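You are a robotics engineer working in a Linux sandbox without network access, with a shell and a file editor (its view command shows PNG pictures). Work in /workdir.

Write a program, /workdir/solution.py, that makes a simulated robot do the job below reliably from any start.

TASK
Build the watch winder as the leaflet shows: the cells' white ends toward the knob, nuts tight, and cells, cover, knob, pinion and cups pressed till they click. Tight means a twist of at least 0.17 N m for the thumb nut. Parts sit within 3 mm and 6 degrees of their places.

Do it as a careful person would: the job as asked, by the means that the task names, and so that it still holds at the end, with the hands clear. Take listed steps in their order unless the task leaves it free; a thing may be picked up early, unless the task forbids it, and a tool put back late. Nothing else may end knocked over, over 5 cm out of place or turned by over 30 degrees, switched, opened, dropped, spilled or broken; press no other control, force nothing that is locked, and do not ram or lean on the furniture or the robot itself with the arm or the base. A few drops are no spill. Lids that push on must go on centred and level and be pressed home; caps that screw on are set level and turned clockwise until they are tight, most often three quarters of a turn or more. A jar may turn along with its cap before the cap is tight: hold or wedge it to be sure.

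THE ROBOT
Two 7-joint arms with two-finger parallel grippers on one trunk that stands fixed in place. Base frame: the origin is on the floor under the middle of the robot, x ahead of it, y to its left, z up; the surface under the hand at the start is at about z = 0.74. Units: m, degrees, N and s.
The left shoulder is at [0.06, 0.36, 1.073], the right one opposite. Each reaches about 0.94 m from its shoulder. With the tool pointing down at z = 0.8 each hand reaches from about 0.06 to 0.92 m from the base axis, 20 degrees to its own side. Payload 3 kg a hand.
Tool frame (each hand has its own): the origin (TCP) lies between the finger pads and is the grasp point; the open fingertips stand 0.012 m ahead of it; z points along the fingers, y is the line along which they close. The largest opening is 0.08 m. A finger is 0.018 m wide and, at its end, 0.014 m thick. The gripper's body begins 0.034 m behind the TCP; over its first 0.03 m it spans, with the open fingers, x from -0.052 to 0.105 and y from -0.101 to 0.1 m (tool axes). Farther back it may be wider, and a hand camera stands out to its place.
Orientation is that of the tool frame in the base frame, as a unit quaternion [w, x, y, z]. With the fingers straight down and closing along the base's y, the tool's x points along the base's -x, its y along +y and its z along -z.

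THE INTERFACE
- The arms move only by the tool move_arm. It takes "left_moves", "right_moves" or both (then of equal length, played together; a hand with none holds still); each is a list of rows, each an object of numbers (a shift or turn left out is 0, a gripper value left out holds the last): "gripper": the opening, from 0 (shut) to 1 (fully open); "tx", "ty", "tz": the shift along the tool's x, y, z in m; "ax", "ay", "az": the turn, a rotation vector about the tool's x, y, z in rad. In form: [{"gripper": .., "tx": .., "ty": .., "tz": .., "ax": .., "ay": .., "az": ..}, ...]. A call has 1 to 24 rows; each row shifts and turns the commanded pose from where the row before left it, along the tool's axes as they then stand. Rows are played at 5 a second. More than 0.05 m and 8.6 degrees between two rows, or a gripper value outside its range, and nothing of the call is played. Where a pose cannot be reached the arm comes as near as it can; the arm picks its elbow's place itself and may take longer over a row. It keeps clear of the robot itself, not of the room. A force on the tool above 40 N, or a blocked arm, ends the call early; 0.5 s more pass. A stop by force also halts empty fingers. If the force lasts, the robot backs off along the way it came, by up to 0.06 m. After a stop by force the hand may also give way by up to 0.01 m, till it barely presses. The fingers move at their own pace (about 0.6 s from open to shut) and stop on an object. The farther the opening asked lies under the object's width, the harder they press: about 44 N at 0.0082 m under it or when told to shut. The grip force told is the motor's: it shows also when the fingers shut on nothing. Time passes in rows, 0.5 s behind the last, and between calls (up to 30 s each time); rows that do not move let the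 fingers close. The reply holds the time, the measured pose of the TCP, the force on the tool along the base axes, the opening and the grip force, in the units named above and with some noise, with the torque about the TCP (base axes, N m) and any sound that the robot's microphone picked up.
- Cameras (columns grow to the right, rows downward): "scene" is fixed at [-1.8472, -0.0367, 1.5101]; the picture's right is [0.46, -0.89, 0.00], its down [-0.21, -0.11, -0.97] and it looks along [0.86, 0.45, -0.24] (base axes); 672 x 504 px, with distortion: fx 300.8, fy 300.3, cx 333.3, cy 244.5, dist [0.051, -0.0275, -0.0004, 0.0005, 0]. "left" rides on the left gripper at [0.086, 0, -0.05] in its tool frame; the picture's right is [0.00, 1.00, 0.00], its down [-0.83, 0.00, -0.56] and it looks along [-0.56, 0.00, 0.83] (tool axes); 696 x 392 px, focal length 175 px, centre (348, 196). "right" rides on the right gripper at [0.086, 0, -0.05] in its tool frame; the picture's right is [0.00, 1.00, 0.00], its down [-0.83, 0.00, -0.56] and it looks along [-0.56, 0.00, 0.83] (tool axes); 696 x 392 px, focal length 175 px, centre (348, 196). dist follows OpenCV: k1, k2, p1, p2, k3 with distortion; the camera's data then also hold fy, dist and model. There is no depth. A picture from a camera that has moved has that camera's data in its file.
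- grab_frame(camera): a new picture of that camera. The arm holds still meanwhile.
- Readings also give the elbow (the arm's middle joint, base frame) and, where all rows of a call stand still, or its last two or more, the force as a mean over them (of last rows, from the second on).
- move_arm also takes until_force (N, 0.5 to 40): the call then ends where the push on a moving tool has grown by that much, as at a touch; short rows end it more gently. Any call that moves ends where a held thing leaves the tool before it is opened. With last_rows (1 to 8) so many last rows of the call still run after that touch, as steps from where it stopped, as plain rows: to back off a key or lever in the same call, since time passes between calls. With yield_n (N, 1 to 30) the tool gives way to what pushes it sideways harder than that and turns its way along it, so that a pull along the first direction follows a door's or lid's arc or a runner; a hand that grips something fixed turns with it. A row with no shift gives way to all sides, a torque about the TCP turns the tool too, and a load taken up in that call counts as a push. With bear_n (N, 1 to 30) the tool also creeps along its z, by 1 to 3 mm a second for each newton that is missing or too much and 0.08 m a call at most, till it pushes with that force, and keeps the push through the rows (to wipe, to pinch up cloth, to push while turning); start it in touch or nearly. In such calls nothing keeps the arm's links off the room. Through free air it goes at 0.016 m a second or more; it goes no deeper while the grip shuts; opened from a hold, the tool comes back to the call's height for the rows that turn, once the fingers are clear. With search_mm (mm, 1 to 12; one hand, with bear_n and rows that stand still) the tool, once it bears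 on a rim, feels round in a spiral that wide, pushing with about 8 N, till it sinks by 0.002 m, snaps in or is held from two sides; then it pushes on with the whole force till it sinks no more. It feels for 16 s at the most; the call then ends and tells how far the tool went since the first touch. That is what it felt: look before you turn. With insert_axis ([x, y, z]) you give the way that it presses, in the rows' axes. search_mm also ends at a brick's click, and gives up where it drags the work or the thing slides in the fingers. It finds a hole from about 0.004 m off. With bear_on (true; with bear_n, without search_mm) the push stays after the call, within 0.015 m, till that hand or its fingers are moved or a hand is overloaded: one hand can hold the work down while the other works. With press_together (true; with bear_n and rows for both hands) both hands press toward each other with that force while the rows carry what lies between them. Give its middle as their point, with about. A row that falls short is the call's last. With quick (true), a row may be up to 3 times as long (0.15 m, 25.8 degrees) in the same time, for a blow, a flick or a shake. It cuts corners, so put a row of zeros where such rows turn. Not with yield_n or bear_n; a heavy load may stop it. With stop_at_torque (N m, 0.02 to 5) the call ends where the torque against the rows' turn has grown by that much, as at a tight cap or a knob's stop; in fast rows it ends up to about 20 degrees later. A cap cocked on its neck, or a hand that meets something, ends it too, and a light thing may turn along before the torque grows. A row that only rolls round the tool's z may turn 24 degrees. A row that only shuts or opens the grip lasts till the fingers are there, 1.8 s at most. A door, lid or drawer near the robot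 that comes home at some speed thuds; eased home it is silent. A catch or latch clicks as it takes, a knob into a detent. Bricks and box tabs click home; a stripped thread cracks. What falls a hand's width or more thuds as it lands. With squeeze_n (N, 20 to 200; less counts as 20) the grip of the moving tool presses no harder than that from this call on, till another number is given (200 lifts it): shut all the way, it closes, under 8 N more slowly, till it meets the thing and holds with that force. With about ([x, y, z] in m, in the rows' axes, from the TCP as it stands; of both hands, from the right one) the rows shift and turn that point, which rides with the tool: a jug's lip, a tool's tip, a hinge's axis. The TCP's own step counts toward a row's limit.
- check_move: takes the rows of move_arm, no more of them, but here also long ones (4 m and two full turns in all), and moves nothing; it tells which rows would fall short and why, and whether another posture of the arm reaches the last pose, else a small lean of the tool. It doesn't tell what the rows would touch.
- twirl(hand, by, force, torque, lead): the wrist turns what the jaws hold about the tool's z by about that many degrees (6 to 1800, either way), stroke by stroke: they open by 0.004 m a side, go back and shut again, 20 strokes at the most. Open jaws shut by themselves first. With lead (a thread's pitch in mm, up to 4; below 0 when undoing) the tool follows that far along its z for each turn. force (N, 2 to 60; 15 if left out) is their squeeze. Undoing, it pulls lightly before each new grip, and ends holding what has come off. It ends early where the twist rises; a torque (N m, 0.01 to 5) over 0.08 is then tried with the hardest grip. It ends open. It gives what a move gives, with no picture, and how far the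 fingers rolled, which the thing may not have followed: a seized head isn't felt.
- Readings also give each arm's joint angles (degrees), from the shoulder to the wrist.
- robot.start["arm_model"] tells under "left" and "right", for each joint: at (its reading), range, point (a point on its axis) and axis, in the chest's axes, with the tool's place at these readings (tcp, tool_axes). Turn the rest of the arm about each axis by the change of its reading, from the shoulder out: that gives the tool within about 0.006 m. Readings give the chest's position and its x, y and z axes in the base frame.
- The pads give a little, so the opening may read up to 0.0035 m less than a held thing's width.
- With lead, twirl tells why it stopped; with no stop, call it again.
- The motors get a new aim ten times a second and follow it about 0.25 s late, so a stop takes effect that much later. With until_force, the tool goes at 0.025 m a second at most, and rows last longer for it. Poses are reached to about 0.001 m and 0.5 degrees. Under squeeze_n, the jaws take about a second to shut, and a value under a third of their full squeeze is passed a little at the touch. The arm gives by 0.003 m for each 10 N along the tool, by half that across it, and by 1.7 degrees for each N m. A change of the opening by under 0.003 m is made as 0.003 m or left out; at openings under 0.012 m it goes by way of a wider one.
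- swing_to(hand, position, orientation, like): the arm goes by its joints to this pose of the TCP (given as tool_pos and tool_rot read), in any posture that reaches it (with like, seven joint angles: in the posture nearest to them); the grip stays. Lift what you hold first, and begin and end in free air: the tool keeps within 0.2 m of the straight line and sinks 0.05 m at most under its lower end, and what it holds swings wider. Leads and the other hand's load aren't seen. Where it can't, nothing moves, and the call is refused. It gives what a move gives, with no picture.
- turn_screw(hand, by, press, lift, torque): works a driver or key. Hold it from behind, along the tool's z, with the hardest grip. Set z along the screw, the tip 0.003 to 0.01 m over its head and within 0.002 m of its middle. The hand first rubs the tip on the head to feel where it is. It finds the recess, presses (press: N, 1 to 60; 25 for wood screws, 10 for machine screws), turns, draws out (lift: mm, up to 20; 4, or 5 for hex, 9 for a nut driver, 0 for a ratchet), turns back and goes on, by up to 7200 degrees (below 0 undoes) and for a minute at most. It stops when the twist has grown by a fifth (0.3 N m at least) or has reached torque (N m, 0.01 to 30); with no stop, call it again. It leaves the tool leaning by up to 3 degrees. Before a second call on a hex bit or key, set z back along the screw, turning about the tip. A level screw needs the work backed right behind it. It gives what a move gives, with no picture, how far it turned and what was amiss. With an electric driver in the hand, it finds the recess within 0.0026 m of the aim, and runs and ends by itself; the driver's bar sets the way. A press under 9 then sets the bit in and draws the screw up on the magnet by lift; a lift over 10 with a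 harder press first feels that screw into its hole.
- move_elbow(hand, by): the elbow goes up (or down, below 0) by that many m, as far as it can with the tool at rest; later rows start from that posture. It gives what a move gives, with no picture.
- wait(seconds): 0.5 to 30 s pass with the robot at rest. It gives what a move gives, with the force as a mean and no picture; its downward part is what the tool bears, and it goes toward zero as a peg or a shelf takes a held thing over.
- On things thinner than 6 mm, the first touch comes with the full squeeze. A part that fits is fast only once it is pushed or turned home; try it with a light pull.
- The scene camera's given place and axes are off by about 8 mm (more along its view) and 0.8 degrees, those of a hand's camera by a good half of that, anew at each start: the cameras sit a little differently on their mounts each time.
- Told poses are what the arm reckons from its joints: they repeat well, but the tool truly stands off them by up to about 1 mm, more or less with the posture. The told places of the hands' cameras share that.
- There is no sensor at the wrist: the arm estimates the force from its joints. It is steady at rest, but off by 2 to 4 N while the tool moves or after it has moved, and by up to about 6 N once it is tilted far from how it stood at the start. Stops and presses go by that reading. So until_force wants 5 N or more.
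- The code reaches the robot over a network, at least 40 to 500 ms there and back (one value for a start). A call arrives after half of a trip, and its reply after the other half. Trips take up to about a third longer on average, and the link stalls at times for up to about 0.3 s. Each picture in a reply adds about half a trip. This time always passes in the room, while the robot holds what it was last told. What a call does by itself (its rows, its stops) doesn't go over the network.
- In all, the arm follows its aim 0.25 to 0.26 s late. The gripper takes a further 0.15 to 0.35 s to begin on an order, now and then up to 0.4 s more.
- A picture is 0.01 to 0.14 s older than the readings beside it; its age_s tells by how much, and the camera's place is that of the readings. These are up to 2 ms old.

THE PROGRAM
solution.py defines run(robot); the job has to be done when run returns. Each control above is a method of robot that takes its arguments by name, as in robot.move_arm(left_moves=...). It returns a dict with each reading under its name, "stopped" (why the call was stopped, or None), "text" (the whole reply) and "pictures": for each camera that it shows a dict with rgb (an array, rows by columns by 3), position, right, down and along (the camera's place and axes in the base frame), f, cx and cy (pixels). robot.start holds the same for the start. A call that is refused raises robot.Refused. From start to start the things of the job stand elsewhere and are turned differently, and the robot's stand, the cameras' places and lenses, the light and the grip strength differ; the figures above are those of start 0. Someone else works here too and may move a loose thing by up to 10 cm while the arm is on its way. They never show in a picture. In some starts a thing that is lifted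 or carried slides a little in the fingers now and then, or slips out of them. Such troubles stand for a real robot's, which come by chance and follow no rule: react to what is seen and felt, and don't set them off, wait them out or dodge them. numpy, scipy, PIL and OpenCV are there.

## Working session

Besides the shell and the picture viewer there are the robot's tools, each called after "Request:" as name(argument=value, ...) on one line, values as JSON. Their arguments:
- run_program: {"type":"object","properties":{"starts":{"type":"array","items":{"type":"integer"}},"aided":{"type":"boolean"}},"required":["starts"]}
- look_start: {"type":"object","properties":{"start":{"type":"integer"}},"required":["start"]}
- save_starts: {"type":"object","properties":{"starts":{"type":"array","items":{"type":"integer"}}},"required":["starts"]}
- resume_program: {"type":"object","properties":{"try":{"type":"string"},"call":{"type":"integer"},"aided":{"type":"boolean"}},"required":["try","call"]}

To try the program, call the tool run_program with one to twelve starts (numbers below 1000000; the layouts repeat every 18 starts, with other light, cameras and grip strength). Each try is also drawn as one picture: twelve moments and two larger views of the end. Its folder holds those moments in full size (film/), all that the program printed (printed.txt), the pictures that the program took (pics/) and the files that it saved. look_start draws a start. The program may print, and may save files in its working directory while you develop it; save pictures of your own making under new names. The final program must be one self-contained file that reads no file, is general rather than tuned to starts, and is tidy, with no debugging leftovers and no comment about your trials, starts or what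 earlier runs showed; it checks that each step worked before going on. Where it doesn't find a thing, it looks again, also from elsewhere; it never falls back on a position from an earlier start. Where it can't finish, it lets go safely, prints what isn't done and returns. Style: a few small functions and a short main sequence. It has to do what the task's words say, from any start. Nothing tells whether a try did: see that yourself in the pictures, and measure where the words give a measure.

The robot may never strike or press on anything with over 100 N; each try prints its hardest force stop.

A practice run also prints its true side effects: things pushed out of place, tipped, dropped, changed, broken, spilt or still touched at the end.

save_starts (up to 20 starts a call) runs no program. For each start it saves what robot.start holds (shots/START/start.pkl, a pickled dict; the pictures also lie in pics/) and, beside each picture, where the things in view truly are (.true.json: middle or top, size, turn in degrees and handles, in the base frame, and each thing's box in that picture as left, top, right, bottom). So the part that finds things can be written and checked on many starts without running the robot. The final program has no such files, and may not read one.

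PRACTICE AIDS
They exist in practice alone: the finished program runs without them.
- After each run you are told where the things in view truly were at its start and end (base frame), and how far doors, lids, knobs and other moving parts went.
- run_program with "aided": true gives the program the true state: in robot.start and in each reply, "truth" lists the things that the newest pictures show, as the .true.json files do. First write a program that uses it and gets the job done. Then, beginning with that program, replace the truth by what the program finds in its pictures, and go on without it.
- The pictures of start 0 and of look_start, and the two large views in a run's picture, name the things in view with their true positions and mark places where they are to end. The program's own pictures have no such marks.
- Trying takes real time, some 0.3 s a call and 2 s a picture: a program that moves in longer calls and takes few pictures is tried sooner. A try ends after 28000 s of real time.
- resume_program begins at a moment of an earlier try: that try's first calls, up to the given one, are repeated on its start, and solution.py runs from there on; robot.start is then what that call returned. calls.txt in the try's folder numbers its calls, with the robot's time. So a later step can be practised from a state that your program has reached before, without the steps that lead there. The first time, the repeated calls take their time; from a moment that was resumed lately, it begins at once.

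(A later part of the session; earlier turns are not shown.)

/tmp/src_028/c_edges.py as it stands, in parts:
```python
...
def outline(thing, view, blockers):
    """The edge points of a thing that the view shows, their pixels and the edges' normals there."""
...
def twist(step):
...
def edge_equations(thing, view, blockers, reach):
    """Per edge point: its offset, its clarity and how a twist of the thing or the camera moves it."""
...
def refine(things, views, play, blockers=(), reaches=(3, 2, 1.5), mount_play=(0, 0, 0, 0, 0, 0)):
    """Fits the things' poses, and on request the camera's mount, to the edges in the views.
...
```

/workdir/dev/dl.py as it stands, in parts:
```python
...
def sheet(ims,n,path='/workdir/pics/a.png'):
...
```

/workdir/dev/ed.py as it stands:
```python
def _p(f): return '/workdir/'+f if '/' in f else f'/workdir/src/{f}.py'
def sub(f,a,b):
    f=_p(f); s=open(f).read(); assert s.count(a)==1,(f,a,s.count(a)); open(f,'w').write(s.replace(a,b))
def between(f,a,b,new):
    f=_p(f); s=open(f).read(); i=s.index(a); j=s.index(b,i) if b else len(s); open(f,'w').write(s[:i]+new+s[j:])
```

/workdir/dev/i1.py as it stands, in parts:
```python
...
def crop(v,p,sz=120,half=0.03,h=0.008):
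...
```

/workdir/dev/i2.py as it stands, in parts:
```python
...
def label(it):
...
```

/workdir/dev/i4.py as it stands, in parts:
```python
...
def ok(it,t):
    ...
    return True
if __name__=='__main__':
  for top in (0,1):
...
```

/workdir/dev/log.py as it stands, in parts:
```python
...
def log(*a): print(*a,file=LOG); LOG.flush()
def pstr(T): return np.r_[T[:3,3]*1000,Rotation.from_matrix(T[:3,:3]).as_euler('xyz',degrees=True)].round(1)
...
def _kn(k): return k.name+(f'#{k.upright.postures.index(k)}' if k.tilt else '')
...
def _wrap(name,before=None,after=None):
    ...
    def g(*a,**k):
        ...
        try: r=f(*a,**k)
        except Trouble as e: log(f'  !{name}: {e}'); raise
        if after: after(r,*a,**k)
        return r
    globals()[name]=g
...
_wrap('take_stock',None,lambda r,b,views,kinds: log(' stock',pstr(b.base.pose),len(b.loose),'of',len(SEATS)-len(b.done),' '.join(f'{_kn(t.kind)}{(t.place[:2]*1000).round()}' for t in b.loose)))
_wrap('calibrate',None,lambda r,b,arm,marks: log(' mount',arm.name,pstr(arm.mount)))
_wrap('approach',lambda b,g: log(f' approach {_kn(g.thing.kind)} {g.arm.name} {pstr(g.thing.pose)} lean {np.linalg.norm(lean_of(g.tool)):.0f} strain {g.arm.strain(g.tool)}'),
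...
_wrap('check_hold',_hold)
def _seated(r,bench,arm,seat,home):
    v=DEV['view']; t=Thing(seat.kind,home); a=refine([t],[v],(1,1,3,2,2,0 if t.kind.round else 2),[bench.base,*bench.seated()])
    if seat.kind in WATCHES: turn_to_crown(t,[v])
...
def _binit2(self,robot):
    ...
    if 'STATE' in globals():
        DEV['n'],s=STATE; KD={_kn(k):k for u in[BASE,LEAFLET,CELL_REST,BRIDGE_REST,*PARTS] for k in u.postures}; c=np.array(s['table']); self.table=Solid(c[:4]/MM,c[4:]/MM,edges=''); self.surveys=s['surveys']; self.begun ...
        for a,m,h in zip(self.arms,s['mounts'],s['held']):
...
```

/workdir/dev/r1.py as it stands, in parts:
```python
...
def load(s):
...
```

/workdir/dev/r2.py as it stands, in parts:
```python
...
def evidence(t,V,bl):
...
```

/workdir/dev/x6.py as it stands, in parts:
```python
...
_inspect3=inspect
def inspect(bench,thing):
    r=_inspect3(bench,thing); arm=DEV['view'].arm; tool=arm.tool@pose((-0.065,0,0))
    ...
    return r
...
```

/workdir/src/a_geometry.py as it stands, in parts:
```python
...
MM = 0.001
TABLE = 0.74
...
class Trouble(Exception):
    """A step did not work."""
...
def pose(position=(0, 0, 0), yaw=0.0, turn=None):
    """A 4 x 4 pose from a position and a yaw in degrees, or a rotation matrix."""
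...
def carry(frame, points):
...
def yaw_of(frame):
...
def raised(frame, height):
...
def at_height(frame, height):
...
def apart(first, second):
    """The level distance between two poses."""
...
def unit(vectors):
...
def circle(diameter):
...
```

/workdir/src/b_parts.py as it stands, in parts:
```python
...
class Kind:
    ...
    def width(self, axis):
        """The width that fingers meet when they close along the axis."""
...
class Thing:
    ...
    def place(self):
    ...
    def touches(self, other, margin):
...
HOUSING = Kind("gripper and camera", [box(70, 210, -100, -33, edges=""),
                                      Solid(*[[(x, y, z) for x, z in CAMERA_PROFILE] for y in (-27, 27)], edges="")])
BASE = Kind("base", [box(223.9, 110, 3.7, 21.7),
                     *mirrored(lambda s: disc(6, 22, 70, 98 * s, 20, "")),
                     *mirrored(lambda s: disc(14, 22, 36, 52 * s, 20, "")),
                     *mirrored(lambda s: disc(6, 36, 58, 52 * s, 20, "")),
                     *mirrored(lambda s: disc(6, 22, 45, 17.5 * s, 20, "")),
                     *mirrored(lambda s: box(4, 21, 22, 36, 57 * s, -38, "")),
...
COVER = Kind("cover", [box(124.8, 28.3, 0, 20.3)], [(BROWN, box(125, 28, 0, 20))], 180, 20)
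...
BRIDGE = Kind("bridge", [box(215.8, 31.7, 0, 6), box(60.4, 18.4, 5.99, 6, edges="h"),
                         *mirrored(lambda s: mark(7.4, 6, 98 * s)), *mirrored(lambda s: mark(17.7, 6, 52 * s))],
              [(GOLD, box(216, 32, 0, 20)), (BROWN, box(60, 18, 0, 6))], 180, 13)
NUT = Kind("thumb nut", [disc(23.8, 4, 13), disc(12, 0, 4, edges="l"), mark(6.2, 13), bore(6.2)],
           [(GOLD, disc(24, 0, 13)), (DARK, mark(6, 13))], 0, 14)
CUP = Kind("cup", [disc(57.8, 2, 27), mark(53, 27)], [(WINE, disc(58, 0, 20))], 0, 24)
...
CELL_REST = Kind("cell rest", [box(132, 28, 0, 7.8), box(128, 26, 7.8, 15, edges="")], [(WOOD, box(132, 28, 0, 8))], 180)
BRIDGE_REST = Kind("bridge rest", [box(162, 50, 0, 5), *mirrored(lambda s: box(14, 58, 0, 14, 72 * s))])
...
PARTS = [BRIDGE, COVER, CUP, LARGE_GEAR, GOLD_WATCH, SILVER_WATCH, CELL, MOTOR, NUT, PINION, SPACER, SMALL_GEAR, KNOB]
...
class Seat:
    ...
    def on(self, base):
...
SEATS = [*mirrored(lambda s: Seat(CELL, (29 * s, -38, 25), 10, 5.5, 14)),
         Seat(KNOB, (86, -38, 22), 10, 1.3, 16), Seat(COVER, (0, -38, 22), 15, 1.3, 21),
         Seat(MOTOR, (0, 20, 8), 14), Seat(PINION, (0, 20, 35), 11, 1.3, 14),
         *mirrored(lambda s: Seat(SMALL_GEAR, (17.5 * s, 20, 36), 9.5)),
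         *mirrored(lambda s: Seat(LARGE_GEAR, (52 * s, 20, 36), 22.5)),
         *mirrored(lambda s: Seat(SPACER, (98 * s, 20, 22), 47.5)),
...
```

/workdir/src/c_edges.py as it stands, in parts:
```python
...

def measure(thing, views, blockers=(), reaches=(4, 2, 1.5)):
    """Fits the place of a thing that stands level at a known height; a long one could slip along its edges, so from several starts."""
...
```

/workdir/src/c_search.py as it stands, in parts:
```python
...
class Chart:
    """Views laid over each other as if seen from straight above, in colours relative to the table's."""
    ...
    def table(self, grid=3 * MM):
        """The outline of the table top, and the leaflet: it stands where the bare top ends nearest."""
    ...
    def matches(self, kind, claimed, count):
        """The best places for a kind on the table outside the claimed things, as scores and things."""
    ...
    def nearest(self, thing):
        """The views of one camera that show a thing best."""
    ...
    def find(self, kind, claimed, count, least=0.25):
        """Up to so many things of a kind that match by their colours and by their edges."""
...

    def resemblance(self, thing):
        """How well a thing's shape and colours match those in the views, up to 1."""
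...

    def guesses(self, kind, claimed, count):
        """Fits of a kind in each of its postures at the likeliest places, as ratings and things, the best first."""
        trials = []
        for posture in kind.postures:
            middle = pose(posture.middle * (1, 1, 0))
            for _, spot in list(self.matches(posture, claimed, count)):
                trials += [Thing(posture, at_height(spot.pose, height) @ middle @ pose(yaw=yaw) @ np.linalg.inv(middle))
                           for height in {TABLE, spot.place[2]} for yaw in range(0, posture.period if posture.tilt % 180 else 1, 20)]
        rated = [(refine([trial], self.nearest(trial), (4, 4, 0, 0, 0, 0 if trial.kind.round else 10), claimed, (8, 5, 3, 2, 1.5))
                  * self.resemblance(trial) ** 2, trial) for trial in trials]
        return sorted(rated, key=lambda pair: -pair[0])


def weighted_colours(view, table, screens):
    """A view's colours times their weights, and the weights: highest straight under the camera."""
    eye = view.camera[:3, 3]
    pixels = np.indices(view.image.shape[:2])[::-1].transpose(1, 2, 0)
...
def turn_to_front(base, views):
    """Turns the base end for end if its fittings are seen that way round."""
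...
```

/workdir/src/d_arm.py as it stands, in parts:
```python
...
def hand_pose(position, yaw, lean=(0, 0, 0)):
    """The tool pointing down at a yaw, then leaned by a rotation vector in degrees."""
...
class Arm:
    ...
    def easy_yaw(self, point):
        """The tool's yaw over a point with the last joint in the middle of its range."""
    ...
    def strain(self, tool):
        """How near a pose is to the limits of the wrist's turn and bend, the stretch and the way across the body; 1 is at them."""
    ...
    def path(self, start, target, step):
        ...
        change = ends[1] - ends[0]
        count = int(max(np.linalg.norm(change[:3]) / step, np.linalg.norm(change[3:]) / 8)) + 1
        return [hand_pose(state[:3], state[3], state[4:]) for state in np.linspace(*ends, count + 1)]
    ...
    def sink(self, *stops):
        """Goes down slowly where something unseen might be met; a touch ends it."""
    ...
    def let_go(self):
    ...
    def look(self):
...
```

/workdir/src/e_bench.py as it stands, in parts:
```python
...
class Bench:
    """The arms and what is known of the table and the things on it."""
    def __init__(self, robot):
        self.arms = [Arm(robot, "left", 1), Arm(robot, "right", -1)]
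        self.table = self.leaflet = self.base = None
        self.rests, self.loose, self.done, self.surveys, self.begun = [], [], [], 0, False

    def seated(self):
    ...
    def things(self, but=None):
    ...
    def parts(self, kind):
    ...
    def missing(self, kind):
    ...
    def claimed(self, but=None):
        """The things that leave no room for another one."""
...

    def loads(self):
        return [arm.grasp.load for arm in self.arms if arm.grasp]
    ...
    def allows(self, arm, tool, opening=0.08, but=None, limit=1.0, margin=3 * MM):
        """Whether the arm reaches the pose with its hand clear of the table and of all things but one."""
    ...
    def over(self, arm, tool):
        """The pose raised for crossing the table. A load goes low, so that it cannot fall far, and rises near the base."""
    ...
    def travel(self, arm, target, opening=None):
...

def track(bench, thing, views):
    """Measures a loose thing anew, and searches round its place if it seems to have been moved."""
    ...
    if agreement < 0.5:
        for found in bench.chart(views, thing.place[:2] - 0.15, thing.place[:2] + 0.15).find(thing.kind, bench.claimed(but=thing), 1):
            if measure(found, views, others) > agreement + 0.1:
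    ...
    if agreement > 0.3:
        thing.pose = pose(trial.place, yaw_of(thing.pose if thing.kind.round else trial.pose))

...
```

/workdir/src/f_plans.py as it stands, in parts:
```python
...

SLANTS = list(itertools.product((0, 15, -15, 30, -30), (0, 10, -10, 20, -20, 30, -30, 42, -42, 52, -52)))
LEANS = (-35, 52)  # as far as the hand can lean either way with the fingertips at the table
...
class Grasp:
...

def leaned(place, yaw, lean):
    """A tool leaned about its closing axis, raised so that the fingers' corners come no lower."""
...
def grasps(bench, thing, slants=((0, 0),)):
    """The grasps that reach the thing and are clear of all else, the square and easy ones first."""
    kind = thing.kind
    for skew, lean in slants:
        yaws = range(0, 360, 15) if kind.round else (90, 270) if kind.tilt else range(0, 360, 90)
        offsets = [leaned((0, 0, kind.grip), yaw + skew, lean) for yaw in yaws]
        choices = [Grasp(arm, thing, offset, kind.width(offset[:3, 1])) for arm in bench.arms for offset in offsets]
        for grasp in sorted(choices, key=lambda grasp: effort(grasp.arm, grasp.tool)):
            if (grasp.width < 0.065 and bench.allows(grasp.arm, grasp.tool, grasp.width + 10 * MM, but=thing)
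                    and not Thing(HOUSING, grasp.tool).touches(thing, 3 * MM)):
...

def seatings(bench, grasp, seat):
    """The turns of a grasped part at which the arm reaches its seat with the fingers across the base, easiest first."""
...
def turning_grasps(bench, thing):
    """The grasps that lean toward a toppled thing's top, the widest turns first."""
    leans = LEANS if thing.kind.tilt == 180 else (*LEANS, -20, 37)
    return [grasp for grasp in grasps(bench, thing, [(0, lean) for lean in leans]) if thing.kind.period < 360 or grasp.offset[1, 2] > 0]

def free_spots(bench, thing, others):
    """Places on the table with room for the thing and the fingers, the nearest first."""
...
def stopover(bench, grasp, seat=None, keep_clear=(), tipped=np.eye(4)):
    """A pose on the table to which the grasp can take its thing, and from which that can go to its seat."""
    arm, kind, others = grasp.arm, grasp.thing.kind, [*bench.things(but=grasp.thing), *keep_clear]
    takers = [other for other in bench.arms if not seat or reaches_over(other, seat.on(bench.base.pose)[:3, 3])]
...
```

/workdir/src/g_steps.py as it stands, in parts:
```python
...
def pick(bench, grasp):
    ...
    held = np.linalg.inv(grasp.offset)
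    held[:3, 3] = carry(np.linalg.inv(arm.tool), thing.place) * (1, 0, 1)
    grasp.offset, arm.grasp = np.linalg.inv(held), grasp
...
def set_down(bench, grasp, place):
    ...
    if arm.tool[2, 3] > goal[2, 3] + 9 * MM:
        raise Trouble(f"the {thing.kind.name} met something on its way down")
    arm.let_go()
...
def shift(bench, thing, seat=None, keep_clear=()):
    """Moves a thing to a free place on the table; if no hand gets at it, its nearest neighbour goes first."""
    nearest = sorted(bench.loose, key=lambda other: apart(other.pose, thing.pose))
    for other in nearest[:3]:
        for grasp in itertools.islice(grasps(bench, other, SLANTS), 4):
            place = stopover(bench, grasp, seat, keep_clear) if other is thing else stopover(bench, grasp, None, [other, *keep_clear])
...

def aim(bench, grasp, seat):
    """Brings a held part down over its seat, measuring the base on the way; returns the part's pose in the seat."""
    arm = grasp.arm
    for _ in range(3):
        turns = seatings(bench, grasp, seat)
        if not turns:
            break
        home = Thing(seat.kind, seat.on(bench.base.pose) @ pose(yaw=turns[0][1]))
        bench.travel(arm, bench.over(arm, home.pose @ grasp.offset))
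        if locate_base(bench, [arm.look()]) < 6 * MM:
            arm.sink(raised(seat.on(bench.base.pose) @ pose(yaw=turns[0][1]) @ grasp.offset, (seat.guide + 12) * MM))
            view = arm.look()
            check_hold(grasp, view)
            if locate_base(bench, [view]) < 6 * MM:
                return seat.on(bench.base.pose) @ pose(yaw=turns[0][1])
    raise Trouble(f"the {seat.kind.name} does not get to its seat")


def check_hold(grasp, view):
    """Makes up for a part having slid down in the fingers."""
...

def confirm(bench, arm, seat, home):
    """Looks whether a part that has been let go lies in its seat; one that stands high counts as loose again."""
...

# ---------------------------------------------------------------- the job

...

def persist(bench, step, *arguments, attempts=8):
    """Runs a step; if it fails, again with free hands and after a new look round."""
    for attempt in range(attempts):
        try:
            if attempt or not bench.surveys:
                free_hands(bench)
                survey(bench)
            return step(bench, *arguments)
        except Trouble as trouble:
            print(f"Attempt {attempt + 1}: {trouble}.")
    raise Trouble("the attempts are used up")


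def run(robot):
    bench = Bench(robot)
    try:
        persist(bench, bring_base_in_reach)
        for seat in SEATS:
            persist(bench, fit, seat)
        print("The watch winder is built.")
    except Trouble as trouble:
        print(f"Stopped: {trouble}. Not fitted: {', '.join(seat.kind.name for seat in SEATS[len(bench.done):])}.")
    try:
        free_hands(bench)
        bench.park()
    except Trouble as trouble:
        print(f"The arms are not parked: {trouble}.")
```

```bash
cd /workdir/runs; cat 025_*/log.txt 028_*/log.txt | grep SEATED | sed -E 's/ +SEATED (.*) click (True|False) agree ([0-9.]+).*/\1;\3/' | python3 -c "
import sys,collections
D=collections.defaultdict(list)
for l in sys.stdin: k,a=l.strip().split(';'); D[k].append(float(a))
for k,v in D.items(): print(k,len(v),sorted(v)[:4],max(v))"; cat 025_*/log.txt 028_*/log.txt | grep -E '^  !(fit|confirm)' | sort | uniq -c | sort -rn | head -30
```

```text
cell 24 [0.03, 0.38, 0.58, 0.6] 0.86
knob 12 [0.63, 0.63, 0.64, 0.66] 0.94
cover 10 [0.23, 0.72, 0.72, 0.78] 0.88
motor 15 [0.97, 0.99, 0.99, 1.0] 1.0
pinion 9 [0.47, 0.64, 0.71, 0.72] 0.85
small gear 29 [0.56, 0.62, 0.67, 0.7] 0.93
large gear 28 [0.63, 0.63, 0.65, 0.65] 0.86
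spacer 15 [0.74, 0.75, 0.76, 0.84] 0.96
bridge 6 [0.62, 0.77, 0.78, 0.81] 0.9
thumb nut 12 [0.61, 0.63, 0.74, 0.74] 0.89
cup 10 [0.57, 0.63, 0.64, 0.67] 0.86
gold watch 5 [0.53, 0.64, 0.67, 0.71] 0.73
silver watch 5 [0.39, 0.49, 0.59, 0.68] 0.69
     17   !fit: the spacer could not be taken up
     11   !fit: the spacer is not where it was
     10   !fit: the left arm did not get where it was sent
      8   !fit: the cover does not go in
      8   !fit: the cell was dropped
      6   !fit: the motor does not go in
      6   !fit: the large gear was dropped
      6   !fit: the knob does not go in
      5   !fit: the knob was dropped
      5   !fit: the fingers did not close on the bridge
      5   !fit: the cell is not to be seen
      5   !fit: the base is not where it was
      4   !fit: the spacer is not to be seen
      4   !fit: the fingers did not close on the small gear
      4   !fit: the bridge could not be taken up
      3   !fit: the spacer was dropped
      3   !fit: the small gear was dropped
      3   !fit: the right arm did not get where it was sent
      3   !fit: the motor was dropped
      3   !fit: the cover was dropped
      2   !fit: the thumb nut was dropped
      2   !fit: the large gear slipped out of the fingers
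      2   !fit: the gold watch was dropped
      2   !fit: the fingers did not close on the spacer
      2   !fit: the cup was dropped
      2   !fit: the cell could not be taken up
      2   !fit: the bridge was dropped
      1   !fit: the thumb nut slipped out of the fingers
      1   !fit: the spacer slipped out of the fingers
      1   !fit: the small gear slipped out of the fingers
```

```bash
cd /workdir/dev; cp -r ../src /tmp/src_029; cat > /tmp/e1.py <<'EOF'
from ed import *
# ---- search
between('c_search','    def resemblance(self','def weighted_colours','''    def guesses(self, kind, claimed, count):
        """Fits of a kind in each of its postures at the likeliest places, as ratings and things, the best first."""
        rated = []
        for posture in kind.postures:
            middle, rock = pose(posture.middle * (1, 1, 0)), 2 * (kind is BRIDGE)
            for _, spot in list(self.matches(posture, claimed, count)):
                for height, yaw in itertools.product({TABLE, spot.place[2]}, range(0, posture.period if posture.tilt % 180 else 1, 20)):
                    trial = Thing(posture, at_height(spot.pose, height) @ middle @ pose(yaw=yaw) @ np.linalg.inv(middle))
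                    views = self.nearest(trial)
                    refine([trial], views, (4, 4, rock, rock, rock, 0 if posture.round else 10), claimed, (8, 5, 3, 2, 1.5))
                    if not any(trial.touches(other, -3 * MM) for other in claimed):
                        rated.append((evidence(trial, views, claimed), trial))
        return sorted(rated, key=lambda pair: -pair[0])


''')
sub('c_edges','def measure(','''def evidence(thing, views, blockers):
    """How many more of a thing's edge points the views bear out than chance would."""
    offsets, clarity = np.vstack([edge_equations(thing, view, blockers, 1.5) for view in views])[:, :2].T
    return (clarity * (abs(offsets) < 0.8) - 0.4).sum()


def measure(''')
# ---- arm
sub('d_arm','np.linalg.norm(change[3:]) / 8)','(abs(change[3]) + np.linalg.norm(change[4:])) / 8)')
# ---- bench
sub('e_bench','''        self.table = self.leaflet = self.base = None
        self.rests, self.loose, self.done, self.surveys, self.begun = [], [], [], 0, False
''','''        self.table = self.leaflet = self.base = self.last_grasp = None
        self.rests, self.loose, self.done, self.shunned = [], [], [], []
        self.surveys, self.stocked = 0, False
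''')
between('e_bench','def inspect(','def track(','''def guess(bench, views, kind, *bounds):
    """Ratings and fits of a kind wherever the views show no known thing, the best first."""
    known = bench.claimed() if kind is BRIDGE else bench.things()
    return Chart(views, bench.table, known, *bounds).guesses(kind, known, 3) if views else []


def inspect(bench, thing):
    """Looks at a part closely from three sides and notes how it lies; tells whether it is there."""
    arm = min(bench.arms, key=lambda arm: arm.strain(hand_pose(thing.place, arm.easy_yaw(thing.place))).max())
    inward, views = unit((arm.shoulder - thing.place) * (1, 1, 0)), []
    for turn in (-100, 0, 100):
        tools = [hand_pose(thing.place + inward * back + (0, 0, height), arm.easy_yaw(thing.place) + turn)
                 for height in (0.07, 0.11, 0.16) for back in (0, 0.04, 0.08, 0.12)]
        views += look_from(bench, arm, [tool for tool in tools if bench.allows(arm, tool, margin=15 * MM)][:1])
    bench.loose = [other for other in bench.loose if other is not thing]
    found = [part for rating, part in guess(bench, views, thing.kind.upright, *around(thing, 0.06))[:1] if rating > 0]
    bench.loose += found
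    return bool(found)


def around(thing, reach):
    return thing.place[:2] - reach, thing.place[:2] + reach


def recover(bench, views, kind):
    """Inspects the likeliest places for a missing part, till one of them holds it."""
    tried = []
    for _, part in guess(bench, views, kind):
        if len(tried) < 3 and all(apart(part.pose, other.pose) > 0.04 for other in tried):
            tried.append(part)
            if inspect(bench, part):
                return


def take_stock(bench, views, kinds):
    """Finds the base, the rests and the parts of the given kinds afresh, large things first."""
    chart = bench.chart(views)
    found = chart.find(BASE, [bench.leaflet], 1, least=0.08)
    if not found:
        raise Trouble("the base is not to be seen")
    bench.base, bench.loose = found[0], []
    turn_to_front(bench.base, views)
    bench.rests = chart.find(CELL_REST, [bench.leaflet, bench.base], 1)
    for kind in kinds:
        bench.loose += chart.find(kind, bench.claimed(), bench.missing(kind))
    bench.rests += [Thing(BRIDGE_REST, at_height(bridge.pose, TABLE)) for bridge in bench.parts(BRIDGE)]


def update_stock(bench, views):
    chart = bench.chart(views)
    locate_base(bench, views)
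    for thing in bench.loose:
        track(bench, thing, chart.nearest(thing))
    bench.rests = [rest for rest in bench.rests if rest.kind is BRIDGE_REST] + chart.find(CELL_REST, [bench.leaflet, bench.base], 1)


def survey(bench):
    """Looks over the whole table: the near half first, which tells where the leaflet stands."""
    bench.surveys += 1
    views = [view for arm in bench.arms for view in sweep(bench, arm, (0.4, 0.58))]
    if not bench.stocked:
        bench.table, bench.leaflet = Chart(views).table()
    views += [view for arm in bench.arms[::-1] for view in sweep(bench, arm, (0.71, 0.82))]
    if bench.stocked:
        update_stock(bench, views)
    else:
        take_stock(bench, views, (BRIDGE, CUP))
        for arm in bench.arms:
            calibrate(bench, arm, [bench.base, *bench.loose])
        take_stock(bench, views, PARTS)
        bench.stocked = True
    for kind in PARTS:
        for _ in range(bench.missing(kind)):
            recover(bench, views, kind)


''')
sub('e_bench','thing.place[:2] - 0.15, thing.place[:2] + 0.15).find','*around(thing, 0.15)).find')
sub('e_bench','thing.pose = pose(trial.place, yaw_of(thing.pose if thing.kind.round else trial.pose))','thing.pose = pose(trial.place, yaw_of(thing.pose)) if thing.kind.round else trial.pose')
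# ---- plans
sub('f_plans','SLANTS = list(itertools.product((0, 15','SLANTS = list(itertools.product((0, 5, -5), (0, 15')
between('f_plans','def leaned(','def seatings(','''def leaned(place, yaw, lean, aside=0):
    """A tool moved aside along its x and leaned about its closing axis, raised so that the fingers' corners come no lower."""
    turn = np.radians(lean)
    lift = (12 * np.cos(turn) + 9 * abs(np.sin(turn)) - 12) * MM
    return raised(hand_pose(np.array(place) * MM, yaw) @ twist((aside * MM, 0, 0, 0, turn, 0)), lift)


def grasps(bench, thing, slants=((0, 0, 0),)):
    """The grasps that reach the thing and are clear of all else, the square and easy ones first."""
    kind = thing.kind
    for aside, skew, lean in slants:
        offsets = [leaned((0, kind.middle[1] / MM * (yaw % 180 == 0), kind.grip), yaw + skew, lean, aside)
                   for yaw in range(0, 360, 15 if kind.round else 90)]
        choices = [Grasp(arm, thing, offset, kind.width(offset[:3, 1])) for arm in bench.arms for offset in offsets]
        for grasp in sorted(choices, key=lambda grasp: effort(grasp.arm, grasp.tool)):
            if (grasp.width < 0.065 and bench.allows(grasp.arm, grasp.tool, grasp.width + 10 * MM, but=thing)
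                    and not Thing(HOUSING, grasp.tool).touches(thing, 3 * MM)):
                yield grasp


''')
between('f_plans','    leans = LEANS if','def free_spots(','''    kind = thing.kind
    slants = [(-3 * np.sign(lean), 0, lean) for lean in (LEANS if kind.round else (*LEANS, -20, 37))]
    return [grasp for grasp in grasps(bench, thing, slants)
            if kind.round or grasp.offset[1, 2] > 0.1 or kind.period == 180 and grasp.offset[1, 2] < -0.1]


''')
sub('f_plans','[*bench.things(but=grasp.thing), *keep_clear]','[*bench.things(but=grasp.thing), *bench.shunned, *keep_clear]')
# ---- steps
sub('g_steps','''    held[:3, 3] = carry(np.linalg.inv(arm.tool), thing.place) * (1, 0, 1)''','''    held[[0, 2], 3] = carry(np.linalg.inv(arm.tool), thing.place)[[0, 2]]''')
sub('g_steps','''        raise Trouble(f"the {thing.kind.name} met something on its way down")''','''        bench.shunned.append(Thing(thing.kind, place))
        raise Trouble(f"the {thing.kind.name} met something on its way down")''')
sub('g_steps','''    nearest = sorted(bench.loose, key=lambda other: apart(other.pose, thing.pose))
    for other in nearest[:3]:
''','''    nearest = sorted(bench.loose, key=lambda other: apart(other.pose, thing.pose))
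    for other in [other for other in nearest[:3] if apart(other.pose, thing.pose) < 0.1 + other.kind.size]:
''')
between('g_steps','def aim(','def check_hold(','''def aim(bench, grasp, seat):
    """Brings a held part down over its seat, measuring the base on the way."""
    arm = grasp.arm
    for _ in range(3):
        turns = seatings(bench, grasp, seat)
        if not turns:
            break
        grasp.offset, bench.last_grasp = pose(yaw=turns[0][1]) @ grasp.offset, grasp
        bench.travel(arm, bench.over(arm, bench.goal(grasp, seat)))
        if locate_base(bench, [arm.look()]) < 6 * MM:
            arm.sink(raised(bench.goal(grasp, seat), (seat.guide + 12) * MM))
            view = arm.look()
            check_hold(grasp, view)
            if locate_base(bench, [view]) < 6 * MM:
                return
    raise Trouble(f"the {seat.kind.name} does not get to its seat")


''')
sub('e_bench','    def loads(self):','''    def goal(self, grasp, seat):
        """The tool's pose when a grasped part lies in its seat."""
        return seat.on(self.base.pose) @ grasp.offset

    def loads(self):''')
between('g_steps','def confirm(','# ---------------------------------------------------------------- the job','''def seen_in_seat(bench, arm, seat, least):
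    """The part that the arm's camera sees in or just over a seat, if there is one."""
    part = Thing(seat.kind, raised(seat.on(bench.base.pose), seat.stop / 3 * MM))
    if refine([part], [arm.look()], (1, 1, 3, 0, 0, 0), [bench.base, *bench.seated()], (5, 3, 2, 1.5)) > least:
        return part
    return None


def confirm(bench, arm, seat):
    """Looks whether a part that has been let go lies in its seat; one that stands high counts as loose again."""
    part = seen_in_seat(bench, arm, seat, 0.25)
    if not part:
        raise Trouble(f"the {seat.kind.name} is not in its seat")
    if part.place[2] > TABLE + (seat.place[2] + 3.5) * MM:
        bench.loose.append(part)
        raise Trouble(f"the {seat.kind.name} stands too high")


def left_in_seat(bench, seat):
    """Whether an earlier attempt has left a missing part in its seat; the hand stays over it."""
    grasp = bench.last_grasp
    if not (grasp and bench.missing(seat.kind)):
        return False
    bench.travel(grasp.arm, raised(bench.goal(grasp, seat), (seat.stop + 40) * MM), opening=grasp.width + 10 * MM)
    locate_base(bench, [grasp.arm.look()])
    grasp.arm.clicked = False
    return bool(seen_in_seat(bench, grasp.arm, seat, 0.4))


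def fit(bench, seat):
    """Takes a part, puts it in its seat and makes it fast."""
    if not left_in_seat(bench, seat):
        grasp = take(bench, seat)
        aim(bench, grasp, seat)
        insert(grasp.arm, seat, bench.goal(grasp, seat))
    arm, goal = bench.last_grasp.arm, bench.goal(bench.last_grasp, seat)
    if seat.kind is NUT:
        screw_down(arm, goal)
    arm.let_go()
    if seat.click and not arm.clicked:
        press_home(arm, seat, goal)
    if not arm.clicked:
        confirm(bench, arm, seat)
    bench.done.append(seat)
    bench.last_grasp = None


''')
between('g_steps','def persist(',None,'''def persist(bench, step, *arguments, attempts=8):
    """Runs a step with free hands; if it fails, again after a new look round."""
    for attempt in range(attempts):
        try:
            free_hands(bench)
            if attempt or not bench.surveys:
                survey(bench)
            return step(bench, *arguments)
        except (Trouble, ValueError, IndexError, cv2.error) as trouble:
            print(f"Attempt {attempt + 1}: {trouble}.")
    raise Trouble("the attempts are used up")


def run(robot):
    bench = Bench(robot)
    try:
        persist(bench, bring_base_in_reach)
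        for seat in SEATS:
            persist(bench, fit, seat)
        print("The watch winder is built.")
    except Trouble as trouble:
        print(f"Stopped: {trouble}. Not fitted: {', '.join(seat.kind.name for seat in SEATS[len(bench.done):])}.")
    try:
        persist(bench, Bench.park, attempts=3)
    except Trouble:
        print("The arms are not parked.")
''')
# ---- dev
sub('dev/log.py',"_wrap('calibrate'","_wrap('update_stock',None,lambda r,b,views: log(' stock',pstr(b.base.pose),len(b.loose),'of',len(SEATS)-len(b.done),' '.join(f'{_kn(t.kind)}{(t.place[:2]*1000).round()}' for t in b.loose)))\n_wrap('left_in_seat',None,lambda r,b,seat: r and log(' LEFT IN SEAT'))\n_wrap('calibrate'")
sub('dev/log.py',"def _seated(r,bench,arm,seat,home):\n    v=DEV['view'];","def _seated(r,bench,arm,seat):\n    v=DEV['view']; home=seat.on(bench.base.pose);")
sub('dev/log.py',"self.begun=True","self.stocked=True")
sub('dev/log.py',"        except Trouble as e: log(f'  !{name}: {e}'); raise","        except Trouble as e: log(f'  !{name}: {e}'); raise\n        except Exception as e:\n            import traceback; log(f'  !{name}: CRASH',traceback.format_exc()); raise")
EOF
PYTHONPATH=. python3 /tmp/e1.py && cat > i6.py <<'EOF'
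from i4 import *
from multiprocessing import Pool
def f(i):
    it=ITEMS[i]; b,V=load(it); kind=it['kind']; t0=time.time()
    if it['truth']: b.loose=[t for t in b.loose if not(t.kind.upright is kind and np.linalg.norm(t.place[:2]-it['truth']['centre'][:2])<0.01)]
    g=guess(b,V,kind,*around(Thing(kind,pose((*it['p'],TABLE))),0.06))
    return [dict(ev=r,k=kind.postures.index(t.kind),pose=t.pose) for r,t in g],time.time()-t0
if __name__=='__main__':
    with Pool(2) as P: res=P.map(f,range(len(ITEMS)),4)
    pickle.dump(res,open('/tmp/g6.pkl','wb')); print('max time',max(r[1] for r in res))
    import collections; D=collections.defaultdict(list)
    for it,(g,_) in zip(ITEMS,res):
        if label(it) is None: print('unlabelled',it['key'],it['kind'].name,g and (g[0]['k'],round(g[0]['ev'])),end='; '); continue
        if not g or not ok(it,g[0]) or g[0]['ev']<=0: print('\nBAD',it['key'],it['kind'].name,label(it),g and (g[0]['k'],round(g[0]['ev'])),[round(t['ev']) for t in g if ok(it,t)][:1])
        else: D[it['kind'].name,label(it)//45].append(round(g[0]['ev']))
        if it['kind'] is BRIDGE and g: print('\nbridge',it['key'],pstr(g[0]['pose']),it['truth'],round(g[0]['ev']))
    print({k:(len(v),min(v)) for k,v in D.items()})
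EOF
time python3 i6.py
```

```text
max time 10.147711277008057

BAD 0:155 bridge 0 (0, -225) []

bridge 0:155 [615.62  55.75 756.38  -0.01   0.16 147.54] {'name': 'brass bridge', 'centre': [0.631, 0.035, 0.743], 'size': [0.216, 0.032, 0.006], 'yaw': -29.0, 'tilt': 0, 'foot_top_z': [0.74, 0.746]} -225
unlabelled 12:346 pinion (1, -7); unlabelled 12:424 spacer (0, -61); unlabelled 12:482 spacer (0, -72); 
BAD 12:657 spacer 90 (1, -17) [-17]
unlabelled 15:741 spacer (1, -69); unlabelled 15:754 spacer (0, -77); 
BAD 15:803 knob 90 (1, -3) [-3]

BAD 15:911 bridge 0 (0, -178) [-178]

bridge 15:911 [485.4  -60.18 736.96   0.51   2.49  98.92] None -178
unlabelled 16:124 spacer (1, -53); unlabelled 16:137 spacer (1, -28); unlabelled 16:203 spacer (1, -65); unlabelled 16:216 spacer (1, -33); unlabelled 16:889 motor (2, 40); unlabelled 17:120 spacer (0, -53); unlabelled 17:319 spacer (0, -65); 
BAD 17:619 bridge 7 (0, -267) []

bridge 17:619 [ 625.1  -214.99  738.37    0.45   -0.43  136.31] {'name': 'brass bridge', 'centre': [0.661, -0.265, 0.755], 'size': [0.216, 0.032, 0.006], 'yaw': 149.0, 'tilt': 7, 'foot_top_z': [0.74, 0.769]} -267

BAD 3:152 motor 90 (1, -2) [-2]

BAD 3:518 bridge 0 (0, -97) [-97]

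bridge 3:518 [552.72 -55.69 739.66  -1.41   0.1   91.86] {'name': 'brass bridge', 'centre': [0.557, -0.056, 0.743], 'size': [0.216, 0.032, 0.006], 'yaw': -93.0, 'tilt': 0, 'foot_top_z': [0.74, 0.746]} -97

BAD 3:583 bridge 0 (0, -67) [-67]

bridge 3:583 [549.46 -55.22 739.84  -1.26   0.06  90.65] {'name': 'brass bridge', 'centre': [0.555, -0.055, 0.743], 'size': [0.216, 0.032, 0.006], 'yaw': -93.0, 'tilt': 0, 'foot_top_z': [0.74, 0.746]} -67
unlabelled 3:705 spacer (1, -82); unlabelled 4:608 spacer (1, -27); unlabelled 4:677 knob (1, -34); unlabelled 4:745 knob (1, -23); unlabelled 5:225 spacer (1, -71); unlabelled 5:261 cup (2, -128); unlabelled 5:299 small gear (0, 118); 
BAD 5:403 spacer 90 (1, 101) [97]
unlabelled 6:189 spacer (1, -27); 
BAD 6:288 bridge 0 (0, -168) [-168]

bridge 6:288 [746.33 322.76 739.95  -0.29   0.09  64.53] {'name': 'brass bridge', 'centre': [0.75, 0.321, 0.743], 'size': [0.216, 0.032, 0.006], 'yaw': -121.0, 'tilt': 0, 'foot_top_z': [0.74, 0.746]} -168

BAD 6:323 bridge 0 (0, -110) [-110]

bridge 6:323 [746.07 322.17 739.98  -0.04   0.    64.76] {'name': 'brass bridge', 'centre': [0.75, 0.32, 0.743], 'size': [0.216, 0.032, 0.006], 'yaw': -120.0, 'tilt': 0, 'foot_top_z': [0.74, 0.746]} -110
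unlabelled 7:205 pinion (3, -67); 
bridge 7:238 [ 629.79 -251.89  739.92    0.56   -0.09    1.95] {'name': 'brass bridge', 'centre': [0.63, -0.252, 0.743], 'size': [0.216, 0.032, 0.006], 'yaw': -178.0, 'tilt': 0, 'foot_top_z': [0.74, 0.746]} 454

BAD 7:272 bridge 0 (0, -263) []

bridge 7:272 [ 641.51 -254.4   751.75    0.63    0.29  176.03] {'name': 'brass bridge', 'centre': [0.63, -0.252, 0.743], 'size': [0.216, 0.032, 0.006], 'yaw': -178.0, 'tilt': 0, 'foot_top_z': [0.74, 0.746]} -263
unlabelled 7:347 pinion (3, -32); 
BAD 9:385 cup 0 (0, 156) [31]
unlabelled 9:604 spacer (1, 98); {('large gear', 0): (5, 100), ('small gear', 0): (8, 91), ('motor', 2): (11, 52), ('motor', 0): (8, 36), ('pinion', 2): (8, 50), ('pinion', 0): (7, 90), ('spacer', 0): (12, 24), ('spacer', 2): (13, 43), ('knob', 0): (11, 22), ('thumb nut', 0): (12, 88), ('large gear', 2): (1, 64), ('thumb nut', 4): (5, 92), ('pinion', 4): (3, 126), ('knob', 4): (6, 70), ('cup', 0): (2, 155), ('knob', 2): (5, 21), ('small gear', 2): (5, 49), ('cell', 0): (5, 106), ('cell', 2): (1, 120), ('small gear', 4): (2, 108), ('cell', 1): (2, 104), ('thumb nut', 2): (1, 95), ('bridge', 0): (1, 454)}
real	6m12.859s
user	12m0.793s
sys	0m0.633s
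```

```bash
cd /workdir/dev; python3 - <<'EOF'
from ed import *
sub('e_bench','''def around(thing, reach):
    return thing.place[:2] - reach, thing.place[:2] + reach
''','''def around(thing, reach):
    return thing.place[:2] - thing.kind.size - reach, thing.place[:2] + thing.kind.size + reach
''')
sub('e_bench','around(thing, 0.06)','around(thing, 0.045)')
sub('e_bench','around(thing, 0.15)','around(thing, 0.125)')
EOF
cat > i7.py <<'EOF'
from i4 import *
res=pickle.load(open('/tmp/g6.pkl','rb')); ims=[]
for it,(g,_) in zip(ITEMS,res):
    if it['key'] in sys.argv[1:]:
        b,V=load(it); k=it['kind'].postures[g[0]['k']]; t=Thing(k,g[0]['pose']); c=carry(t.pose,k.middle); row=[]
        for v in V:
            im,M=crop(v,c,140,0.03)
            for q in outline(t,v,[])[1]@M[:,:2].T+M[:,2]: cv2.circle(im,(int(q[0]*16),int(q[1]*16)),8,(0,255,0),-1,cv2.LINE_AA,4)
            row.append(im)
        row+=[row[0]*0]*(3-len(row)); im=np.hstack(row); cv2.putText(im,f"{it['key']} {k.name} {k.tilt} ev {g[0]['ev']:.0f}",(2,11),0,0.4,(0,255,255)); ims.append(im)
sheet(ims,3)
EOF
python3 i7.py 12:346 12:657 15:803 3:152 16:137 16:216 4:608 4:677 4:745 6:189 7:347 5:299
```

```text
(no output)
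```

View /workdir/pics/a.png

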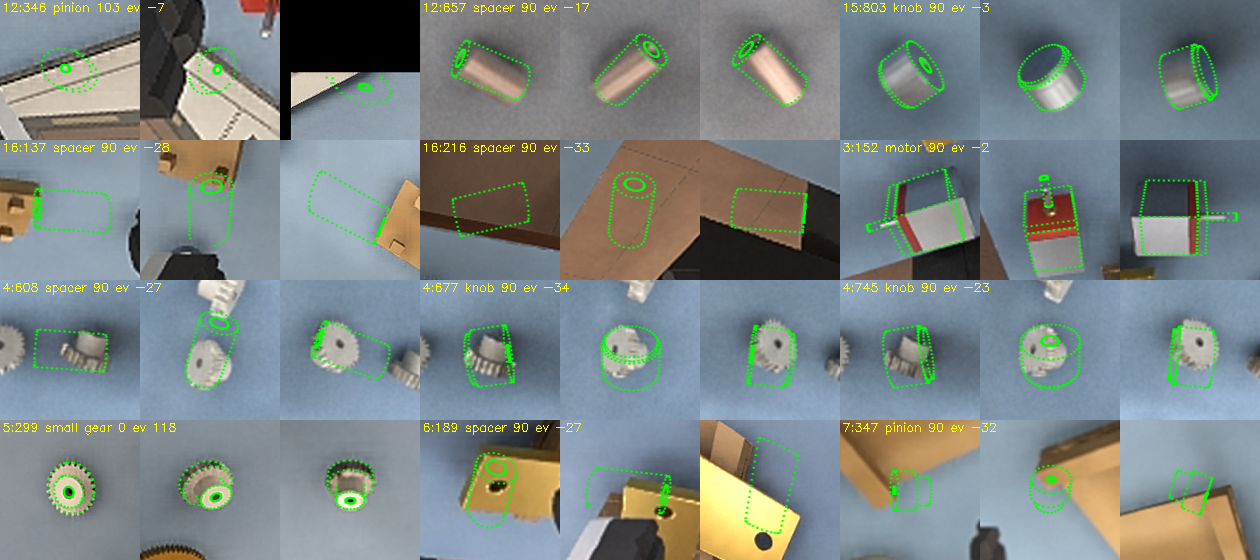

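```bash
cd /workdir/dev; cat > i8.py <<'EOF'
from i4 import *
res=pickle.load(open('/tmp/g6.pkl','rb')); rows=[]
for it,(g,_) in zip(ITEMS,res):
    if it['kind'] is BRIDGE or not g: continue
    b,V=load(it); kind=it['kind']
    if it['truth']: b.loose=[t for t in b.loose if not(t.kind.upright is kind and np.linalg.norm(t.place[:2]-it['truth']['centre'][:2])<0.01)]
    T=[]
    for x in g[:25]:
        t=Thing(kind.postures[x['k']],x['pose']); T.append(dict(x,E=np.vstack([edge_equations(t,v,b.things(),1.5) for v in V])[:,:2],ok=ok(it,x) if label(it) is not None else None))
    rows.append((it['key'],kind.name,label(it) is not None or it['key'] in('16:889','5:299','9:604'),T))
pickle.dump(rows,open('/tmp/g8.pkl','wb'))
EOF
python3 i8.py; cat > i9.py <<'EOF'
import pickle,numpy as np
rows=pickle.load(open('/tmp/g8.pkl','rb'))
for gain,tol,base in [(1,.8,.4),(1,.8,.3),(2,.8,.4),(2,.8,.5),(3,.8,.5),(2,.6,.4),(3,.6,.4),(3,.5,.35),(5,.6,.45)]:
    f=lambda t:(np.minimum(t['E'][:,1]*gain,1)*(abs(t['E'][:,0])<tol)-base).sum()
    P=[];N=[];bad=[]
    for key,name,true,T in rows:
        b=max(T,key=f); (P if true else N).append(round(f(b)))
        if b['ok'] is False: bad.append(key)
    print(gain,tol,base,'true',sorted(P)[:7],'false',sorted(N)[::-1][:7],bad)
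EOF
python3 i9.py
```

```text
1 0.8 0.4 true [-17, -3, -2, 21, 22, 24, 36] false [-7, -23, -27, -27, -28, -32, -33] ['5:403', '9:385']
1 0.8 0.3 true [13, 34, 44, 48, 49, 50, 54] false [15, 13, 4, -3, -7, -7, -10] ['5:403', '9:385']
2 0.8 0.4 true [2, 7, 34, 36, 41, 43, 46] false [12, -4, -13, -17, -24, -24, -29] ['5:403', '6:854', '9:385']
2 0.8 0.5 true [-28, -17, 6, 7, 11, 20, 23] false [-10, -32, -40, -43, -45, -46, -52] ['3:152', '5:403', '6:854', '9:385']
3 0.8 0.5 true [-23, -16, 8, 20, 23, 25, 28] false [-2, -30, -32, -33, -42, -43, -44] ['3:152', '5:403', '6:854', '9:385']
2 0.6 0.4 true [-24, -10, -9, 5, 22, 24, 28] false [-10, -26, -30, -30, -32, -32, -33] ['3:152', '6:854', '9:385']
3 0.6 0.4 true [-21, -9, -8, 12, 29, 32, 32] false [-5, -22, -23, -25, -31, -31, -33] ['6:854', '9:385']
3 0.5 0.35 true [-21, -8, -3, -1, 27, 28, 28] false [3, -16, -20, -21, -22, -22, -25] ['9:385']
5 0.6 0.45 true [-34, -22, -15, -1, 14, 17, 17] false [-12, -26, -27, -35, -35, -40, -45] ['3:152', '6:854', '9:385']
```

```bash
cd /workdir/dev; python3 - <<'EOF'
from ed import *
sub('c_edges','(abs(offsets) < 0.8) - 0.4).sum()','(abs(offsets) < 0.8) - 0.33).sum()')
sub('dev/i6.py',"def f(i):\n","if len(sys.argv)>1: ITEMS=[it for it in ITEMS if it['kind'].name in sys.argv[1:]]\ndef f(i):\n")
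sub('dev/i6.py',"0.06))","0.045))")
sub('dev/i6.py',"range(len(ITEMS)),4)","range(len(ITEMS)),1)")
EOF
time python3 i6.py bridge | grep -v '^$' | sed "s/'name': 'brass bridge', //; s/'size'[^]]*],//"
```

```text
max time 1.4765698909759521
bridge 0:155 [630.61  35.17 739.75   0.25   0.01 150.97] {'centre': [0.631, 0.035, 0.743],  'yaw': -29.0, 'tilt': 0, 'foot_top_z': [0.74, 0.746]} 718
BAD 15:911 bridge 0 (0, -59) [-59]
bridge 15:911 [486.74 -59.92 738.35   1.27   1.59  97.91] None -59
BAD 17:619 bridge 7 (0, 696) []
bridge 17:619 [ 660.83 -264.45  751.84   -3.97    5.34  149.54] {'centre': [0.661, -0.265, 0.755],  'yaw': 149.0, 'tilt': 7, 'foot_top_z': [0.74, 0.769]} 696
BAD 3:518 bridge 0 (0, -7) [-7]
bridge 3:518 [551.39 -55.6  739.82  -2.18   0.15  90.84] {'centre': [0.557, -0.056, 0.743],  'yaw': -93.0, 'tilt': 0, 'foot_top_z': [0.74, 0.746]} -7
bridge 3:583 [549.57 -55.2  739.85  -1.2    0.07  90.62] {'centre': [0.555, -0.055, 0.743],  'yaw': -93.0, 'tilt': 0, 'foot_top_z': [0.74, 0.746]} 7
bridge 6:288 [749.67 320.88 739.97   0.    -0.01  59.39] {'centre': [0.75, 0.321, 0.743],  'yaw': -121.0, 'tilt': 0, 'foot_top_z': [0.74, 0.746]} 660
bridge 6:323 [750.05 320.24 740.2   -0.06  -0.01  59.95] {'centre': [0.75, 0.32, 0.743],  'yaw': -120.0, 'tilt': 0, 'foot_top_z': [0.74, 0.746]} 669
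bridge 7:238 [ 629.77 -251.63  739.46   -0.49   -0.2  -177.88] {'centre': [0.63, -0.252, 0.743],  'yaw': -178.0, 'tilt': 0, 'foot_top_z': [0.74, 0.746]} 571
bridge 7:272 [ 630.28 -251.6   739.85   -0.13   -0.18 -177.6 ] {'centre': [0.63, -0.252, 0.743],  'yaw': -178.0, 'tilt': 0, 'foot_top_z': [0.74, 0.746]} 593
{('bridge', 0): (6, 7)}
real	0m10.197s
user	0m15.100s
sys	0m0.398s
```

```bash
cd /workdir/dev; python3 - <<'EOF'
from ed import *
sub('c_search','''                    refine([trial], views, (4, 4, rock, rock, rock, 0 if posture.round else 10), claimed, (8, 5, 3, 2, 1.5))
''','''                    if kind in (BRIDGE, COVER):
                        measure(trial, views, claimed, (16, 12, 8, 5, 3))
                    refine([trial], views, (4, 4, rock, rock, rock, 0 if posture.round else 10), claimed, (8, 5, 3, 2, 1.5))
''')
EOF
time python3 i6.py bridge | grep -v '^$' | sed "s/'name': 'brass bridge', //; s/'size'[^]]*],//"
```

```text
max time 8.091779708862305
bridge 0:155 [630.61  35.17 739.75   0.23   0.01 150.97] {'centre': [0.631, 0.035, 0.743],  'yaw': -29.0, 'tilt': 0, 'foot_top_z': [0.74, 0.746]} 717
bridge 15:911 [487.61 -53.26 740.4   -0.75  -0.11  96.61] None 583
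BAD 17:619 bridge 7 (0, 696) []
bridge 17:619 [ 660.83 -264.45  751.84   -3.98    5.34  149.54] {'centre': [0.661, -0.265, 0.755],  'yaw': 149.0, 'tilt': 7, 'foot_top_z': [0.74, 0.769]} 696
bridge 3:518 [556.95 -55.62 739.77  -0.18  -0.04  87.11] {'centre': [0.557, -0.056, 0.743],  'yaw': -93.0, 'tilt': 0, 'foot_top_z': [0.74, 0.746]} 725
bridge 3:583 [555.21 -55.47 739.72   0.04  -0.12  86.87] {'centre': [0.555, -0.055, 0.743],  'yaw': -93.0, 'tilt': 0, 'foot_top_z': [0.74, 0.746]} 733
bridge 6:288 [749.67 320.88 739.97   0.    -0.01  59.39] {'centre': [0.75, 0.321, 0.743],  'yaw': -121.0, 'tilt': 0, 'foot_top_z': [0.74, 0.746]} 660
bridge 6:323 [750.04 320.23 740.2   -0.06  -0.01  59.95] {'centre': [0.75, 0.32, 0.743],  'yaw': -120.0, 'tilt': 0, 'foot_top_z': [0.74, 0.746]} 669
bridge 7:238 [ 629.77 -251.63  739.46   -0.5    -0.2  -177.88] {'centre': [0.63, -0.252, 0.743],  'yaw': -178.0, 'tilt': 0, 'foot_top_z': [0.74, 0.746]} 571
bridge 7:272 [ 630.29 -251.6   739.86   -0.13   -0.18 -177.6 ] {'centre': [0.63, -0.252, 0.743],  'yaw': -178.0, 'tilt': 0, 'foot_top_z': [0.74, 0.746]} 592
{('bridge', 0): (8, 571)}
real	0m31.322s
user	0m55.985s
sys	0m0.315s
```

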